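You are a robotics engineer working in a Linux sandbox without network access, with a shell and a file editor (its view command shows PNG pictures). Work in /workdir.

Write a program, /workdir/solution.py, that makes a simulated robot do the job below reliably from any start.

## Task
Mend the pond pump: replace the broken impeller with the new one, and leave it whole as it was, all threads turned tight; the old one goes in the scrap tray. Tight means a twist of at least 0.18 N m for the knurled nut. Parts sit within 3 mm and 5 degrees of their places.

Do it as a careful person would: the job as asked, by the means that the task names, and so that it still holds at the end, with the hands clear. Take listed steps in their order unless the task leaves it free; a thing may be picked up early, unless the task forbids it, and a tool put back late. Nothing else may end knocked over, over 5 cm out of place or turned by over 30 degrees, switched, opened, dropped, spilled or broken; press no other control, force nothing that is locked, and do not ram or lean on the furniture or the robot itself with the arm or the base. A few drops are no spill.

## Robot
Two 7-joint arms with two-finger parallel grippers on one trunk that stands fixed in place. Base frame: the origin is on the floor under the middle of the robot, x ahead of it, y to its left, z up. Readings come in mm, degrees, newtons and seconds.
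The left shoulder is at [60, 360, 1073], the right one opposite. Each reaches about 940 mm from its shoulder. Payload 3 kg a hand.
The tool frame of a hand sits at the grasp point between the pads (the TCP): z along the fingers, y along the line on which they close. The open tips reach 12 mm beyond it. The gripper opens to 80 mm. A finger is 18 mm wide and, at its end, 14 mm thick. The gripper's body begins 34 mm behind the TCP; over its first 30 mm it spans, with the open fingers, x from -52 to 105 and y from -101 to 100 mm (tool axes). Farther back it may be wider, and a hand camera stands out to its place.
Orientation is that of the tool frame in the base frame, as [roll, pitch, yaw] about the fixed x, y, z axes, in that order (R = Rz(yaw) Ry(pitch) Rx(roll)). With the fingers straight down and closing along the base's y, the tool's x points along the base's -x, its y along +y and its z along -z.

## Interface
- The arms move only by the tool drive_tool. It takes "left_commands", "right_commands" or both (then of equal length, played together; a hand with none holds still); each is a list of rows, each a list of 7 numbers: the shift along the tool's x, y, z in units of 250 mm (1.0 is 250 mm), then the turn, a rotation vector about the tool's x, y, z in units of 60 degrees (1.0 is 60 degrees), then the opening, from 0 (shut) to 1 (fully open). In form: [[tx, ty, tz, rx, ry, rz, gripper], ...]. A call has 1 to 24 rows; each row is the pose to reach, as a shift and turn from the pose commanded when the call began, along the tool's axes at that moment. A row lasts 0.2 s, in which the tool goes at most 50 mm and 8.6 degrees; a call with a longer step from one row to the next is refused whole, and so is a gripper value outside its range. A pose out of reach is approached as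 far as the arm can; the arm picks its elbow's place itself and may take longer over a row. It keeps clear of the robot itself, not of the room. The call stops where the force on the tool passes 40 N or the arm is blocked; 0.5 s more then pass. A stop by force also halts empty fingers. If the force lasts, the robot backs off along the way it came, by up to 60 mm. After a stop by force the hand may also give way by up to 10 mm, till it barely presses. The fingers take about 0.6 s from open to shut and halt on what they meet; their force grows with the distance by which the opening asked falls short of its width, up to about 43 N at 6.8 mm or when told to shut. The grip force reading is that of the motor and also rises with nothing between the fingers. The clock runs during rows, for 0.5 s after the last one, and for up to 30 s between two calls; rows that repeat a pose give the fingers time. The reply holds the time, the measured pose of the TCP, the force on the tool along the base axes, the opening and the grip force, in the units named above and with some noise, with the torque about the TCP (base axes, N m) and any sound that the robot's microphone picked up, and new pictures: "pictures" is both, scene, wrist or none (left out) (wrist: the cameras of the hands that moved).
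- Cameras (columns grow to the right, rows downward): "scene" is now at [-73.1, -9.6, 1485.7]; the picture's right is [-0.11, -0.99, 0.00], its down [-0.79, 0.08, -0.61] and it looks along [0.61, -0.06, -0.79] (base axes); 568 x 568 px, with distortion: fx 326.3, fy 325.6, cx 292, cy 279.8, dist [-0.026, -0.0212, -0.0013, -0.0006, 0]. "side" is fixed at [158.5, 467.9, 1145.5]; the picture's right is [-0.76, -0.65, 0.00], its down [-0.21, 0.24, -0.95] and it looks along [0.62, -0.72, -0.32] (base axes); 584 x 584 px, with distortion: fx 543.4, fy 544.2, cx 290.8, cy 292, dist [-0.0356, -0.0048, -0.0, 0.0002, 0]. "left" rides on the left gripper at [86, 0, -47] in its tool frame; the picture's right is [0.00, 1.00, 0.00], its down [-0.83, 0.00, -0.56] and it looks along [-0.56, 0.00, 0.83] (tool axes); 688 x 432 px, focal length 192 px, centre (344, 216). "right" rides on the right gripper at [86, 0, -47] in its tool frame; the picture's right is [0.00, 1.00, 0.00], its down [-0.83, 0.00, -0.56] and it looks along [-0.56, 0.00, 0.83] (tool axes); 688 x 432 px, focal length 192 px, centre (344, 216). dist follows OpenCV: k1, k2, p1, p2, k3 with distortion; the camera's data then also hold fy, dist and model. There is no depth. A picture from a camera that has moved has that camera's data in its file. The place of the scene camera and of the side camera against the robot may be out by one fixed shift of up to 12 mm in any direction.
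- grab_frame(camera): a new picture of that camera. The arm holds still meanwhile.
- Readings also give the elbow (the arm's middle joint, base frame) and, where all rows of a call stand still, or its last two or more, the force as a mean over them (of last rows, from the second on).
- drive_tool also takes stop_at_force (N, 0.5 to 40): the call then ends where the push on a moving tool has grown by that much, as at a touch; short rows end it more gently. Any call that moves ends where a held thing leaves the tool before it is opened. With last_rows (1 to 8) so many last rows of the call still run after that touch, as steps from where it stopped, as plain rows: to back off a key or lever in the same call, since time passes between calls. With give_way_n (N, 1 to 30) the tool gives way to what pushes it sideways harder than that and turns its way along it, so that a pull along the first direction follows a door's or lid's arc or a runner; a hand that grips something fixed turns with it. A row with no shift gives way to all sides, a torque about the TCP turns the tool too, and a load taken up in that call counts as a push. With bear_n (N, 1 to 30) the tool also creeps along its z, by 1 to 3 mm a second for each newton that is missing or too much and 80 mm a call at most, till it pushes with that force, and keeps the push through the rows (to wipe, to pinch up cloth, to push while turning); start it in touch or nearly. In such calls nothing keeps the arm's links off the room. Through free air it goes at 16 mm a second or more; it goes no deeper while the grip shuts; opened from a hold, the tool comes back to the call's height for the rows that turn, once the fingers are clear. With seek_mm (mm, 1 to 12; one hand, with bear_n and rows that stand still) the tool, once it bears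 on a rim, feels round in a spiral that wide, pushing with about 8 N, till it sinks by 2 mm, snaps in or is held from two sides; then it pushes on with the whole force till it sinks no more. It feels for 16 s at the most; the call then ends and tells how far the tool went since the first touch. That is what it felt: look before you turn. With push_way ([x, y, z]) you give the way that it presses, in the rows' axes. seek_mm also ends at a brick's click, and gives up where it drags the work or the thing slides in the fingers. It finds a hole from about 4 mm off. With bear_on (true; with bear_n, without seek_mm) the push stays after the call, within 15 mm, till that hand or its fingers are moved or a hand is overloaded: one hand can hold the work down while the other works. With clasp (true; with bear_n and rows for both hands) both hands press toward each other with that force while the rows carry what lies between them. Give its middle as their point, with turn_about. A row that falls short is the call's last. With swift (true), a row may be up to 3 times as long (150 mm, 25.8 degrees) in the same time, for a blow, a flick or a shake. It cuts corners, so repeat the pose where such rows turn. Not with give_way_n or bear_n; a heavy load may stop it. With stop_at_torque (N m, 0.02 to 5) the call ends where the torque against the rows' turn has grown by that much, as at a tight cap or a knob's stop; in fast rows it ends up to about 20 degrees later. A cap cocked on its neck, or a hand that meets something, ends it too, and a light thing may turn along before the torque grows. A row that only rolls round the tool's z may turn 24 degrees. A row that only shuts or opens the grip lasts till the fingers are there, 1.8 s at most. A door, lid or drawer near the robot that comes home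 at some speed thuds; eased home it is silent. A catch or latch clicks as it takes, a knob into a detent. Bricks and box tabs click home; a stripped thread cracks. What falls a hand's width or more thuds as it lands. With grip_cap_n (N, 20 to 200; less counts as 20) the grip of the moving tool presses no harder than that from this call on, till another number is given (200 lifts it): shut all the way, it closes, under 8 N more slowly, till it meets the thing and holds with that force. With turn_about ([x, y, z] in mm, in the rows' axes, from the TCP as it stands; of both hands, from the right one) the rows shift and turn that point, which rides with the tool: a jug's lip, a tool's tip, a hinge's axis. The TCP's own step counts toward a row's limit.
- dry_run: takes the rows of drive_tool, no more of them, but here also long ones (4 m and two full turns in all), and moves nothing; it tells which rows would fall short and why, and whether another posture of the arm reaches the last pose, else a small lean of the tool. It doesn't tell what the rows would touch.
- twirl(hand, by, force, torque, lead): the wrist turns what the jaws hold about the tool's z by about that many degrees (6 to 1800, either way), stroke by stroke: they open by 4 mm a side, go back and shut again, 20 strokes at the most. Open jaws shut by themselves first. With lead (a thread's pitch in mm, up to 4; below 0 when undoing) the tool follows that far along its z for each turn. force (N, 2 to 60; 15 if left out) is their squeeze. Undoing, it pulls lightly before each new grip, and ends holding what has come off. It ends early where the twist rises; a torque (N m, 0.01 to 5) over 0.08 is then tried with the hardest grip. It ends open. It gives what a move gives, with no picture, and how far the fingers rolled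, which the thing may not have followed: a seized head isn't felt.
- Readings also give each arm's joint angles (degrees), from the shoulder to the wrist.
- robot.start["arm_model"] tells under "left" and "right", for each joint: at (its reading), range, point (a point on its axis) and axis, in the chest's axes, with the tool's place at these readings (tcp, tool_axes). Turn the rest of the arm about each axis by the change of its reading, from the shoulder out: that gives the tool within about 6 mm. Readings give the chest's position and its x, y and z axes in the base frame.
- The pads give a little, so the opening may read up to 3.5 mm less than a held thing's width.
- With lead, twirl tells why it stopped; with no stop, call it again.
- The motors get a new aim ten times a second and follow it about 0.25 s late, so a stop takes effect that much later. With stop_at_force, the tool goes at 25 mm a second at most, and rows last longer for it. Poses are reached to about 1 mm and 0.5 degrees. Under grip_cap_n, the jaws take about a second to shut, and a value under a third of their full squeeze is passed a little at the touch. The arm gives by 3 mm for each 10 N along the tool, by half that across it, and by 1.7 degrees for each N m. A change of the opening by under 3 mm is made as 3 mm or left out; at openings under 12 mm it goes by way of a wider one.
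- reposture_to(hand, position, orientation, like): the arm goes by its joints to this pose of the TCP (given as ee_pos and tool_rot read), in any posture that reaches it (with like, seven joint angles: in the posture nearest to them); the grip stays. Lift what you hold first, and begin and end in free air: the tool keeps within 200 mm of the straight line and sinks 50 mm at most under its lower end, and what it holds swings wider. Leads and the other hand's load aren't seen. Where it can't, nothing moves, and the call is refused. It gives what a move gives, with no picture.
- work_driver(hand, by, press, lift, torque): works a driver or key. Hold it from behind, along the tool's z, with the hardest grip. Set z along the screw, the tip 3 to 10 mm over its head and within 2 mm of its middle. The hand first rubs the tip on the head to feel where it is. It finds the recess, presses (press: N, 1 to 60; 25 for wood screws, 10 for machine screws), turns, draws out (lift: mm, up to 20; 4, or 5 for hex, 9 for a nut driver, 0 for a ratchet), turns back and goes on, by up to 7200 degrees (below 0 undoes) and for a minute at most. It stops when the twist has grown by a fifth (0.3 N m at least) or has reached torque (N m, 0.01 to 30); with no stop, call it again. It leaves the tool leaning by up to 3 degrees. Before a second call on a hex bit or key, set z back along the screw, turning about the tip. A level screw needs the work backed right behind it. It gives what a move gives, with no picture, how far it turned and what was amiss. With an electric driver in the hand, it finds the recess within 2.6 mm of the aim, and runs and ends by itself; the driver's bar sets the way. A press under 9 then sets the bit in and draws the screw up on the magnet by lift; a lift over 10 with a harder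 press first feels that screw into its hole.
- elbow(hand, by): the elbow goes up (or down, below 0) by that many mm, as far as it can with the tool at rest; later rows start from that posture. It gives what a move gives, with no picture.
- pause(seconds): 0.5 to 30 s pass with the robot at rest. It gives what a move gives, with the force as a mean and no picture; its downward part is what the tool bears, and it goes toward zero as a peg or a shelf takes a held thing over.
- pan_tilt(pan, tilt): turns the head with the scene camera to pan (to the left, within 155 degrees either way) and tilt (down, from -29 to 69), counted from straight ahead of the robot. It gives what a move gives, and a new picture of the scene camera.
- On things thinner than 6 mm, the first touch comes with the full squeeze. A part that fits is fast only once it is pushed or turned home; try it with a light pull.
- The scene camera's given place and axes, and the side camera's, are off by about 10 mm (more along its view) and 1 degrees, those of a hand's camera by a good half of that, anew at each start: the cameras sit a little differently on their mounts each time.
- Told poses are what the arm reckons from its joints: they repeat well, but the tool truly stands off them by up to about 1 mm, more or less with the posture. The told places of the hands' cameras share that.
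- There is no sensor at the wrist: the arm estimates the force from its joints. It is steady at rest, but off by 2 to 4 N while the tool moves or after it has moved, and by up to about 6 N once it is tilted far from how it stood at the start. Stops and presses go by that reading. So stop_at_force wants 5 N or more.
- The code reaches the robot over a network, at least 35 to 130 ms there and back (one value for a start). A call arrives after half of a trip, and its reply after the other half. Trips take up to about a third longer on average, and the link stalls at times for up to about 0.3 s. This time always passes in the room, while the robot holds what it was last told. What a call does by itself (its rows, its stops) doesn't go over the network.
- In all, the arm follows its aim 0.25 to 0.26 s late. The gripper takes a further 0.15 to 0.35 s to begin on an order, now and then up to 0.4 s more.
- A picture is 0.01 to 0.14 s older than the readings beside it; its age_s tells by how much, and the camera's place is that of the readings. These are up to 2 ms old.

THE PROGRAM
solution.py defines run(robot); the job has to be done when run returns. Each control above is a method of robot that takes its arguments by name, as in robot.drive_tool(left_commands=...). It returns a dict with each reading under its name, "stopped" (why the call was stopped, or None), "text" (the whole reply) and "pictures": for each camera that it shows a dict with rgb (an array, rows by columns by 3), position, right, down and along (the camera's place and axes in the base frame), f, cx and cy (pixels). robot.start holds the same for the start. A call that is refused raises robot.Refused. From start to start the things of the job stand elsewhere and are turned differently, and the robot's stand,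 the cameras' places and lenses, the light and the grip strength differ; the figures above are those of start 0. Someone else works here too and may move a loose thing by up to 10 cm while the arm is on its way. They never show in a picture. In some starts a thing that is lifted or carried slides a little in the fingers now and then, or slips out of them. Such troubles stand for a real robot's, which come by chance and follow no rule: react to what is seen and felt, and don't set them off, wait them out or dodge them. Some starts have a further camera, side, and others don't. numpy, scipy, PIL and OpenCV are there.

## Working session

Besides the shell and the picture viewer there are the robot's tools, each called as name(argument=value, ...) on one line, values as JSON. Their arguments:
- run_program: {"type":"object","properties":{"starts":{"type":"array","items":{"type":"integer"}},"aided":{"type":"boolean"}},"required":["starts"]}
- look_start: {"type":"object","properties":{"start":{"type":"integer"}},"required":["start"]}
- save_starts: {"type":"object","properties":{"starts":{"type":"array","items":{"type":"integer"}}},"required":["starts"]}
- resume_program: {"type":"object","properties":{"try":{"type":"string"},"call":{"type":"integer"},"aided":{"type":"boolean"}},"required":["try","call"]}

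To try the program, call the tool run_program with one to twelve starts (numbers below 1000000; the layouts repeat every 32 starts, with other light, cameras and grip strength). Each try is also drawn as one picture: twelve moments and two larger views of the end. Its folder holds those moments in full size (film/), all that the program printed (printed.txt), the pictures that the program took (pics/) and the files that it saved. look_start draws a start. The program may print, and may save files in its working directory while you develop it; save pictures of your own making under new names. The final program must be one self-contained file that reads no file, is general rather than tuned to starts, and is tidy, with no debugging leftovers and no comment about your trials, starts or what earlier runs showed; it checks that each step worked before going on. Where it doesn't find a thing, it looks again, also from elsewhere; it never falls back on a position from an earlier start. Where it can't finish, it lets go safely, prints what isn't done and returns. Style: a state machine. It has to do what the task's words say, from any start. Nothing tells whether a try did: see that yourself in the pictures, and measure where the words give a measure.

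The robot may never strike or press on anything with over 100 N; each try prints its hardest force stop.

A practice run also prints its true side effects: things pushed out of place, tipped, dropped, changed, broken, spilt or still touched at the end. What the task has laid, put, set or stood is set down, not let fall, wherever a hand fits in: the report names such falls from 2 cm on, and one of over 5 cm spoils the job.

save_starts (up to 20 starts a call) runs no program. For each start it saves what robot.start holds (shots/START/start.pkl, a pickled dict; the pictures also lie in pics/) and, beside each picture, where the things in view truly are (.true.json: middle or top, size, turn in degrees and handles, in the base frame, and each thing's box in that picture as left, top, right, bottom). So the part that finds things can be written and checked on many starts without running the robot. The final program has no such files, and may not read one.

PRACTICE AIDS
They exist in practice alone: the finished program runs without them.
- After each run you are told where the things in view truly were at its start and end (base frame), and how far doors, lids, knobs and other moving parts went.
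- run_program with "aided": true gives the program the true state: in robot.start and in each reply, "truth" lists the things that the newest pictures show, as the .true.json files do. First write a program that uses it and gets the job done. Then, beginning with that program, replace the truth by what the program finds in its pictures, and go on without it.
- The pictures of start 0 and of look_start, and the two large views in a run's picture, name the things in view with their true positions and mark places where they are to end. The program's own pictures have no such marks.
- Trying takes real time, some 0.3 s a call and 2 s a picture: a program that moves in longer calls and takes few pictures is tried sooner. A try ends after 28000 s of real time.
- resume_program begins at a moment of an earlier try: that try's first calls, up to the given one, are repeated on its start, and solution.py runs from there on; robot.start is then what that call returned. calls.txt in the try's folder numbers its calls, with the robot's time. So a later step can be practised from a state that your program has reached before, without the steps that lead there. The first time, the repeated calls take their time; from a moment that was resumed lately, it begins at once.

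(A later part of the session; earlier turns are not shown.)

run_program(starts=[1000,1001,1004,1007,1009,1011,1014,1017,1019,1022,1024,1025])

```text
start 1000: the program ran to its end; ended at 1023 s after 511 calls; force stops 0; side effects: none; picture: runs/023_start1000/film.png
truly, at the start (base frame, mm): pump housing middle [753.0, -70.0, 783.0], turned -59.0 degrees; new impeller middle [694.0, 320.0, 774.0], turned -47.0 degrees; pump cover middle [737.0, -71.0, 826.0], turned -59.0 degrees; knurled nut middle [761.0, -26.0, 824.0], turned -59.0 degrees; knurled nut middle [686.0, -72.0, 824.0], turned -59.0 degrees; strainer cage middle [737.0, -71.0, 840.0], turned -59.0 degrees; scrap tray top [802.0, -302.0, 744.0], turned -95.0 degrees; parts board middle [733.0, 239.0, 753.0], turned -105.0 degrees
truly, at the end (base frame, mm): pump housing middle [749.0, -72.0, 783.0], turned -58.0 degrees; new impeller middle [733.0, -74.0, 796.0], turned -46.0 degrees; pump cover middle [733.0, -74.0, 826.0], turned -58.0 degrees; knurled nut middle [756.0, -29.0, 824.0], turned -150.0 degrees; knurled nut middle [682.0, -76.0, 824.0], turned 111.0 degrees; strainer cage middle [733.0, -74.0, 840.0], turned -59.0 degrees; broken impeller middle [805.0, -304.0, 778.0], turned -59.0 degrees; scrap tray top [802.0, -302.0, 744.0], turned -95.0 degrees
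The pump is mended.

start 1001: the program ran to its end; ended at 1030 s after 519 calls; force stops 0; side effects: none; picture: runs/023_start1001/film.png
truly, at the start (base frame, mm): pump housing middle [782.0, 120.0, 783.0], turned -98.0 degrees; new impeller middle [882.0, 368.0, 774.0], turned -44.0 degrees; pump cover middle [768.0, 129.0, 826.0], turned -98.0 degrees; knurled nut middle [815.0, 148.0, 824.0], turned -98.0 degrees; knurled nut middle [728.0, 160.0, 824.0], turned -98.0 degrees; strainer cage middle [768.0, 129.0, 840.0], turned -98.0 degrees; scrap tray top [818.0, -118.0, 744.0], turned -89.0 degrees; scrap tray middle [818.0, -118.0, 755.0], turned -89.0 degrees
truly, at the end (base frame, mm): pump housing middle [780.0, 121.0, 783.0], turned -96.0 degrees; new impeller middle [766.0, 129.0, 796.0], turned -40.0 degrees; pump cover middle [766.0, 130.0, 826.0], turned -96.0 degrees; knurled nut middle [812.0, 150.0, 824.0], turned -136.0 degrees; knurled nut middle [725.0, 160.0, 824.0], turned -135.0 degrees; strainer cage middle [766.0, 129.0, 840.0], turned -94.0 degrees; broken impeller middle [820.0, -117.0, 778.0], turned -99.0 degrees; scrap tray top [818.0, -118.0, 744.0], turned -89.0 degrees
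The pump is mended.

start 1004: the program ran to its end; ended at 918 s after 473 calls; force stops 0; side effects: none; picture: runs/023_start1004/film.png
truly, at the start (base frame, mm): pump housing middle [753.0, -103.0, 783.0], turned -104.0 degrees; new impeller middle [556.0, -71.0, 774.0], turned 60.0 degrees; pump cover middle [741.0, -93.0, 826.0], turned -104.0 degrees; knurled nut middle [790.0, -78.0, 824.0], turned -104.0 degrees; knurled nut middle [704.0, -58.0, 824.0], turned -104.0 degrees; strainer cage middle [741.0, -93.0, 840.0], turned -104.0 degrees; scrap tray top [712.0, -401.0, 744.0], turned -100.0 degrees; parts board middle [801.0, 121.0, 753.0], turned -100.0 degrees; scrap tray middle [712.0, -401.0, 755.0], turned -100.0 degrees
truly, at the end (base frame, mm): pump housing middle [750.0, -104.0, 783.0], turned -103.0 degrees; new impeller middle [737.0, -94.0, 796.0], turned 62.0 degrees; pump cover middle [738.0, -94.0, 826.0], turned -103.0 degrees; knurled nut middle [786.0, -79.0, 824.0], turned 136.0 degrees; knurled nut middle [700.0, -59.0, 824.0], turned 42.0 degrees; strainer cage middle [737.0, -94.0, 840.0], turned -106.0 degrees; broken impeller middle [715.0, -404.0, 778.0], turned -104.0 degrees; scrap tray top [712.0, -401.0, 744.0], turned -100.0 degrees
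The pump is mended.

start 1007: the program ran to its end; ended at 951 s after 468 calls; force stops 0; side effects: none; picture: runs/023_start1007/film.png
truly, at the start (base frame, mm): pump housing middle [693.0, 142.0, 783.0], turned -79.0 degrees; new impeller middle [659.0, 451.0, 774.0], turned 4.0 degrees; pump cover middle [677.0, 146.0, 826.0], turned -79.0 degrees; knurled nut middle [629.0, 163.0, 824.0], turned -79.0 degrees; strainer cage middle [677.0, 146.0, 840.0], turned -79.0 degrees; scrap tray top [768.0, -196.0, 744.0], turned -88.0 degrees; parts board middle [636.0, 373.0, 753.0], turned -62.0 degrees; scrap tray middle [768.0, -196.0, 755.0], turned -88.0 degrees
truly, at the end (base frame, mm): pump housing middle [691.0, 143.0, 783.0], turned -79.0 degrees; new impeller middle [675.0, 146.0, 796.0], turned 0.0 degrees; pump cover middle [676.0, 146.0, 826.0], turned -79.0 degrees; knurled nut middle [714.0, 180.0, 824.0], turned 134.0 degrees; knurled nut middle [627.0, 163.0, 824.0], turned -139.0 degrees; strainer cage middle [675.0, 147.0, 840.0], turned -83.0 degrees; broken impeller middle [773.0, -198.0, 778.0], turned -79.0 degrees; scrap tray top [768.0, -196.0, 744.0], turned -88.0 degrees; parts board middle [636.0, 373.0, 753.0], turned -62.0 degrees
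The pump is mended.

start 1009: the program ran to its end; ended at 993 s after 499 calls; force stops 0; side effects: none; picture: runs/023_start1009/film.png
truly, at the start (base frame, mm): pump housing middle [805.0, 81.0, 783.0], turned -84.0 degrees; new impeller middle [687.0, 324.0, 774.0], turned -143.0 degrees; pump cover middle [790.0, 86.0, 826.0], turned -84.0 degrees; knurled nut middle [831.0, 117.0, 824.0], turned -84.0 degrees; knurled nut middle [743.0, 107.0, 824.0], turned -84.0 degrees; strainer cage middle [790.0, 86.0, 840.0], turned -84.0 degrees; scrap tray top [820.0, -185.0, 744.0], turned -89.0 degrees; scrap tray middle [820.0, -185.0, 755.0], turned -89.0 degrees; parts board middle [811.0, 344.0, 753.0], turned -89.0 degrees
truly, at the end (base frame, mm): pump housing middle [802.0, 83.0, 783.0], turned -82.0 degrees; new impeller middle [786.0, 88.0, 796.0], turned -143.0 degrees; pump cover middle [787.0, 87.0, 826.0], turned -82.0 degrees; knurled nut middle [827.0, 119.0, 824.0], turned 153.0 degrees; knurled nut middle [739.0, 107.0, 824.0], turned -167.0 degrees; strainer cage middle [786.0, 88.0, 840.0], turned -84.0 degrees; broken impeller middle [825.0, -188.0, 778.0], turned -82.0 degrees; scrap tray top [820.0, -185.0, 744.0], turned -89.0 degrees
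The pump is mended.

start 1011: the program ran to its end; ended at 1006 s after 490 calls; force stops 0; side effects: none; picture: runs/023_start1011/film.png
truly, at the start (base frame, mm): pump housing middle [775.0, 31.0, 783.0], turned -140.0 degrees; new impeller middle [745.0, 251.0, 774.0], turned -117.0 degrees; pump cover middle [771.0, 46.0, 826.0], turned -140.0 degrees; knurled nut middle [732.0, 13.0, 824.0], turned -140.0 degrees; knurled nut middle [762.0, 97.0, 824.0], turned -140.0 degrees; strainer cage middle [771.0, 46.0, 840.0], turned -140.0 degrees; scrap tray top [841.0, -180.0, 744.0], turned -96.0 degrees
truly, at the end (base frame, mm): pump housing middle [774.0, 31.0, 783.0], turned -140.0 degrees; new impeller middle [770.0, 47.0, 796.0], turned -116.0 degrees; pump cover middle [770.0, 47.0, 826.0], turned -140.0 degrees; knurled nut middle [761.0, 97.0, 824.0], turned 171.0 degrees; strainer cage middle [770.0, 47.0, 840.0], turned -139.0 degrees; broken impeller middle [844.0, -181.0, 778.0], turned -141.0 degrees; scrap tray top [841.0, -180.0, 744.0], turned -96.0 degrees
The pump is mended.

start 1014: the program ran to its end; ended at 1109 s after 522 calls; force stops 0; side effects: none; picture: runs/023_start1014/film.png
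truly, at the start (base frame, mm): pump housing middle [809.0, -64.0, 783.0], turned -124.0 degrees; new impeller middle [902.0, 203.0, 786.0], turned 58.0 degrees; pump cover middle [800.0, -50.0, 826.0], turned -124.0 degrees; knurled nut middle [778.0, -4.0, 824.0], turned -124.0 degrees; strainer cage middle [800.0, -50.0, 840.0], turned -124.0 degrees; scrap tray top [814.0, -280.0, 744.0], turned -94.0 degrees; parts board middle [883.0, 241.0, 753.0], turned -109.0 degrees
truly, at the end (base frame, mm): pump housing middle [806.0, -65.0, 783.0], turned -118.0 degrees; new impeller middle [796.0, -52.0, 796.0], turned 58.0 degrees; pump cover middle [796.0, -53.0, 826.0], turned -118.0 degrees; knurled nut middle [769.0, -9.0, 824.0], turned 177.0 degrees; strainer cage middle [796.0, -52.0, 840.0], turned -123.0 degrees; broken impeller middle [817.0, -282.0, 778.0], turned -119.0 degrees; scrap tray top [814.0, -280.0, 744.0], turned -94.0 degrees
Trying to turn the nuts tight: the knurled nut slipped out of the fingers.
The pump is mended.

start 1017: the program ran to its end; ended at 890 s after 456 calls; force stops 0; side effects: none; picture: runs/023_start1017/film.png
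truly, at the start (base frame, mm): pump housing middle [739.0, 339.0, 783.0], turned -73.0 degrees; new impeller middle [602.0, 574.0, 774.0], turned -52.0 degrees; pump cover middle [723.0, 341.0, 826.0], turned -73.0 degrees; knurled nut middle [758.0, 378.0, 824.0], turned -73.0 degrees; knurled nut middle [673.0, 353.0, 824.0], turned -73.0 degrees; strainer cage middle [723.0, 341.0, 840.0], turned -73.0 degrees; scrap tray top [785.0, 15.0, 744.0], turned -81.0 degrees; scrap tray middle [785.0, 15.0, 755.0], turned -81.0 degrees
truly, at the end (base frame, mm): pump housing middle [739.0, 339.0, 783.0], turned -73.0 degrees; new impeller middle [723.0, 342.0, 796.0], turned -53.0 degrees; pump cover middle [723.0, 342.0, 826.0], turned -74.0 degrees; knurled nut middle [738.0, 293.0, 824.0], turned 175.0 degrees; knurled nut middle [758.0, 379.0, 824.0], turned -167.0 degrees; knurled nut middle [673.0, 354.0, 824.0], turned 76.0 degrees; strainer cage middle [723.0, 342.0, 840.0], turned -73.0 degrees; broken impeller middle [790.0, 10.0, 778.0], turned -73.0 degrees; scrap tray top [785.0, 15.0, 744.0], turned -81.0 degrees
The pump is mended.

start 1019: the program ran to its end; ended at 963 s after 487 calls; force stops 0; side effects: none; picture: runs/023_start1019/film.png
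truly, at the start (base frame, mm): pump housing middle [721.0, -25.0, 783.0], turned -67.0 degrees; new impeller middle [694.0, 178.0, 774.0], turned -45.0 degrees; pump cover middle [704.0, -24.0, 826.0], turned -67.0 degrees; knurled nut middle [735.0, 17.0, 824.0], turned -67.0 degrees; knurled nut middle [654.0, -18.0, 824.0], turned -67.0 degrees; strainer cage middle [704.0, -24.0, 840.0], turned -67.0 degrees; scrap tray top [773.0, -315.0, 744.0], turned -94.0 degrees; parts board middle [815.0, 214.0, 753.0], turned -94.0 degrees; scrap tray middle [773.0, -315.0, 755.0], turned -94.0 degrees
truly, at the end (base frame, mm): pump housing middle [718.0, -26.0, 783.0], turned -66.0 degrees; new impeller middle [702.0, -26.0, 796.0], turned -44.0 degrees; pump cover middle [702.0, -26.0, 826.0], turned -66.0 degrees; knurled nut middle [731.0, 16.0, 824.0], turned -167.0 degrees; knurled nut middle [651.0, -20.0, 824.0], turned 113.0 degrees; strainer cage middle [701.0, -26.0, 840.0], turned -67.0 degrees; broken impeller middle [777.0, -317.0, 778.0], turned -67.0 degrees; scrap tray top [773.0, -315.0, 744.0], turned -94.0 degrees
The pump is mended.

start 1022: the program ran to its end; ended at 1006 s after 482 calls; force stops 0; side effects: none; picture: runs/023_start1022/film.png
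truly, at the start (base frame, mm): pump housing middle [683.0, 334.0, 783.0], turned -57.0 degrees; new impeller middle [533.0, 507.0, 774.0], turned -102.0 degrees; pump cover middle [667.0, 332.0, 826.0], turned -57.0 degrees; knurled nut middle [690.0, 377.0, 824.0], turned -57.0 degrees; knurled nut middle [616.0, 329.0, 824.0], turned -57.0 degrees; strainer cage middle [667.0, 332.0, 840.0], turned -57.0 degrees; scrap tray top [817.0, 50.0, 744.0], turned -79.0 degrees; parts board middle [717.0, 570.0, 753.0], turned -79.0 degrees
truly, at the end (base frame, mm): pump housing middle [681.0, 335.0, 783.0], turned -58.0 degrees; new impeller middle [665.0, 333.0, 796.0], turned -102.0 degrees; pump cover middle [665.0, 333.0, 826.0], turned -58.0 degrees; knurled nut middle [689.0, 378.0, 824.0], turned -152.0 degrees; knurled nut middle [614.0, 331.0, 824.0], turned 108.0 degrees; strainer cage middle [665.0, 333.0, 840.0], turned -57.0 degrees; broken impeller middle [824.0, 46.0, 778.0], turned -57.0 degrees; scrap tray top [817.0, 50.0, 744.0], turned -79.0 degrees
Trying to turn the nuts tight: the fingers missed the knurled nut.
The pump is mended.

start 1024: the program ran to its end; ended at 971 s after 481 calls; force stops 0; side effects: none; picture: runs/023_start1024/film.png
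truly, at the start (base frame, mm): pump housing middle [685.0, -97.0, 783.0], turned -123.0 degrees; new impeller middle [670.0, 197.0, 774.0], turned -33.0 degrees; pump cover middle [676.0, -84.0, 826.0], turned -123.0 degrees; knurled nut middle [648.0, -126.0, 824.0], turned -123.0 degrees; knurled nut middle [653.0, -38.0, 824.0], turned -123.0 degrees; strainer cage middle [676.0, -83.0, 840.0], turned -123.0 degrees; scrap tray top [746.0, -339.0, 744.0], turned -97.0 degrees; scrap tray middle [746.0, -339.0, 755.0], turned -97.0 degrees; parts board middle [810.0, 187.0, 753.0], turned -97.0 degrees
truly, at the end (base frame, mm): pump housing middle [684.0, -98.0, 783.0], turned -124.0 degrees; new impeller middle [676.0, -84.0, 796.0], turned -33.0 degrees; pump cover middle [676.0, -84.0, 826.0], turned -124.0 degrees; knurled nut middle [647.0, -126.0, 824.0], turned 146.0 degrees; knurled nut middle [653.0, -38.0, 824.0], turned 33.0 degrees; strainer cage middle [676.0, -84.0, 840.0], turned -123.0 degrees; broken impeller middle [748.0, -342.0, 778.0], turned -123.0 degrees; scrap tray top [746.0, -339.0, 744.0], turned -97.0 degrees
The pump is mended.

start 1025: the program ran to its end; ended at 1031 s after 502 calls; force stops 0; side effects: none; picture: runs/023_start1025/film.png
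truly, at the start (base frame, mm): pump housing middle [662.0, 134.0, 783.0], turned -85.0 degrees; new impeller middle [717.0, 352.0, 774.0], turned -152.0 degrees; pump cover middle [647.0, 140.0, 826.0], turned -85.0 degrees; knurled nut middle [651.0, 89.0, 824.0], turned -85.0 degrees; knurled nut middle [689.0, 169.0, 824.0], turned -85.0 degrees; knurled nut middle [601.0, 162.0, 824.0], turned -85.0 degrees; strainer cage middle [647.0, 140.0, 840.0], turned -85.0 degrees; scrap tray top [798.0, -65.0, 744.0], turned -87.0 degrees; parts board middle [767.0, 464.0, 753.0], turned -87.0 degrees; scrap tray middle [798.0, -65.0, 755.0], turned -87.0 degrees
truly, at the end (base frame, mm): pump housing middle [661.0, 135.0, 783.0], turned -86.0 degrees; new impeller middle [646.0, 141.0, 796.0], turned -153.0 degrees; pump cover middle [647.0, 141.0, 826.0], turned -86.0 degrees; knurled nut middle [650.0, 90.0, 824.0], turned -155.0 degrees; knurled nut middle [688.0, 169.0, 824.0], turned 121.0 degrees; knurled nut middle [600.0, 163.0, 824.0], turned -168.0 degrees; strainer cage middle [646.0, 141.0, 840.0], turned -85.0 degrees; broken impeller middle [802.0, -69.0, 765.0], turned -46.0 degrees; scrap tray top [798.0, -65.0, 744.0], turned -87.0 degrees
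Trying to put the broken impeller in the tray: the broken impeller is not where it was.
The pump is mended.
```

```bash
cd /workdir && ls && cat keep.sh rep.sh lg.sh && wc -l src/*.py
```

```text
cal1.py
crop2.py
crops.py
ct.py
data
dbg.py
dbg2.py
dbg3.py
dev.py
e1.py
e10.py
e2.py
e3.py
e4.py
e5.py
e6.py
e7.py
e8.py
e9.py
ed.py
fake.py
ff.sh
hc.py
hs.py
ht.py
keep.sh
lg.sh
lib0.py
lib1.py
mont.py
pics
plantest.py
reach.py
rep.sh
runs
shots
solution.py
src
src_v1
src_v2
src_v3
st.py
start0
summ.py
t1.py
t2.py
t3.py
t4.py
t5.py
t6.py
t7.py
vcal.py
vcal2.py
vev.py
vis.py
vt.py
wall.py
zoom.py
#!/bin/bash
# move the newest run's pickles to data/
n=$(ls runs | tail -1 | cut -d_ -f1)
for d in runs/${n}_*; do b=$(basename $d); mkdir -p data/$b; mv $d/*.pkl data/$b/ 2>/dev/null; cp $d/log.txt data/$b/ 2>/dev/null; rm -rf $d/pics; done; echo $n; date
#!/bin/bash
for d in data/$1_*; do echo "== $d $(grep -c . $d/log.txt)"; grep -h '^!!\|INJECT drop\|leant on\|REFUSED\|Traceback\|Error' $d/log.txt | sed 's/  */ /g; s/^\([0-9]* [0-9]*s [lr] [a-z_.]*\).*\(leant on.*\)/\1 \2/' | grep -v "${2:-slipped out}" | uniq -c | cut -c5-170; grep -h 'stops so far' $d/log.txt | sed 's/^\([0-9]* [0-9]*s [lr] [a-z_.]*\).*stops so far: \([0-9]*\), the hardest at \([0-9]*\) N.*/\1 STOP \2 \3/' | awk '{k=$(NF-1); if(k!=p)print; p=k}'; done
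#!/bin/bash
# lg.sh dir pattern before after max
grep -m${5:-1} -B${3:-5} -A${4:-2} -- "$2" data/$1/log.txt | sed 's/  */ /g; s/stops so far: [0-9]*, the hardest at [0-9]* N//; s/ in row [0-9]* ([a-z]* hand)//; s/: the force on the tool changed.*/ touch/; s/\[ /[/g; s/ \]/]/g; s/\. / /g; s/\._play//g; s/\._lift//g' | cut -c1-${W:-230}
  262 src/a_motion.py
  417 src/b_vision.py
  951 src/c_job.py
   79 src/d_dev.py
   31 src/e_inject.py
 1740 total
```

```bash
cd /workdir && ./keep.sh; ./rep.sh 023 xxxx; W=220 ./lg.sh 023_start1022 "fingers missed" 14 12
```

```text
023
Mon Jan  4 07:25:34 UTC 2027
== data/023_start1000 742
  1 !! The pump is mended.
== data/023_start1001 758
  1 !! The pump is mended.
== data/023_start1004 683
  1 !! The pump is mended.
== data/023_start1007 677
  1 !! The pump is mended.
== data/023_start1009 728
  1 !! The pump is mended.
== data/023_start1011 719
  1 !! The pump is mended.
== data/023_start1014 779
  1 !! Trying to turn the nuts tight: the knurled nut slipped out of the fingers.
  1 !! The pump is mended.
== data/023_start1017 654
  1 !! The pump is mended.
== data/023_start1019 702
  1 !! The pump is mended.
== data/023_start1022 719
  1 !! Trying to turn the nuts tight: the fingers missed the knurled nut.
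  1 !! The pump is mended.
== data/023_start1024 696
  1 !! The pump is mended.
== data/023_start1025 743
  1 !! Trying to put the broken impeller in the tray: the broken impeller is not where it was.
  1 !! The pump is mended.
 pic 47 
364 736s l nuts_on.install.measure_pump.look_at_pump.look_round.look.travel [665.4 332 885.1 72.5 0.1] F [-0.6 0.7 0.5] T 0.06 g 80.1
 pic 48 
 = find dark 0.79[664.7 332.7 810 0 0.]
 = look_at_pump [664.4 332.5] -57.8
 = plan_move knurled nut cost 20 grip [810 428 758 -146.8 0.] leave [613.4 330.5 840.1 -146.8 0.] stance [613.4 330.5 822.1 -56.8 0.]
365 741s l nuts_on.install.pick.reach_round.look.travel [810.3 428.4 803.5 -146.7 0.4] F [0.5 0.6 0.5] T 0.06 g 32.7
 pic 49 
 = find glinting 0.75[810.3 429.6 740 0 0.]
 = sight knurled nut table [810.3 429.6 740 -56.8 0.]
 = plan_move knurled nut cost 13 grip [810.3 429.6 758 -146.8 0.] leave [613.4 330.5 840.1 -146.8 0.] stance [613.4 330.5 822.1 -56.8 0.]
366 742s l nuts_on.install.pick.reach_round [810.7 430 790.4 -146.7 0.4] F [-0.2 -0.6 0.8] T 0.03 g 32.7
367 744s l nuts_on.install.pick.reach_round.creep [810.9 428.9 758.5 -146.7 0.4] F [-0.2 -0.9 0.8] T 0.08 g 32.7
368 747s l nuts_on.install.pick.shut_on.jaws [810.7 429.9 758.2 -146.7 0.4] F [0.2 -0.3 0.3] T 0.09 g 0.0
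!! Trying to turn the nuts tight: the fingers missed the knurled nut.
369 748s l free_hand.jaws [810.7 429.9 758.2 -146.7 0.4] F [0.2 -0.3 0.3] T 0.09 g 8.1
370 749s l free_hand [810.2 429.6 792.2 -146.7 0.3] F [-0.2 -0.4 -0.6] T 0.23 g 8.1
371 752s l tidy_up.locate.scan.look_round.look.travel [810.8 428.9 832.1 -44.9 -0.3] F [0.2 0.3 -1.1] T 0.14 g 79.8
 pic 50 
372 755s l tidy_up.locate.scan.look_round.look.travel [810.7 429 832.3 55.1 -0.1] F [-0.1 -0.6 -0.5] T 0.14 g 79.8
 pic 51 
 = find glinting 0.72[865 452.6 740 0 0.] 0.56[885.4 445.1 752.5 160.1 90.] 0.49[871.9 452.1 745.1 169.6 47.]
 = find glinting 0.72[864.7 452.4 740 0 0.] 0.60[879.5 465.9 752.5 221.9 90.] 0.57[871.1 455.8 745.1 213.9 47.]
 = hunt glinting 0.84[864.7 452.5 740.1 0 0.] 0.83[864.7 452.5 740.1 0 0.] 0.81[865.1 452 740.1 299.7 -2.2]
373 787s l tidy_up.locate.examine.scan.look_round.look.travel [839.7 450.1 833.5 81.6 0.] F [-0.1 1.1 -0.1] T 0.06 g 79.8 cpu 31.9
 pic 52 
374 790s l tidy_up.locate.examine.scan.look_round.look.travel [840.3 450 833.6 -38.5 0.1] F [0.3 0 0.2] T 0.08 g 79.8
```

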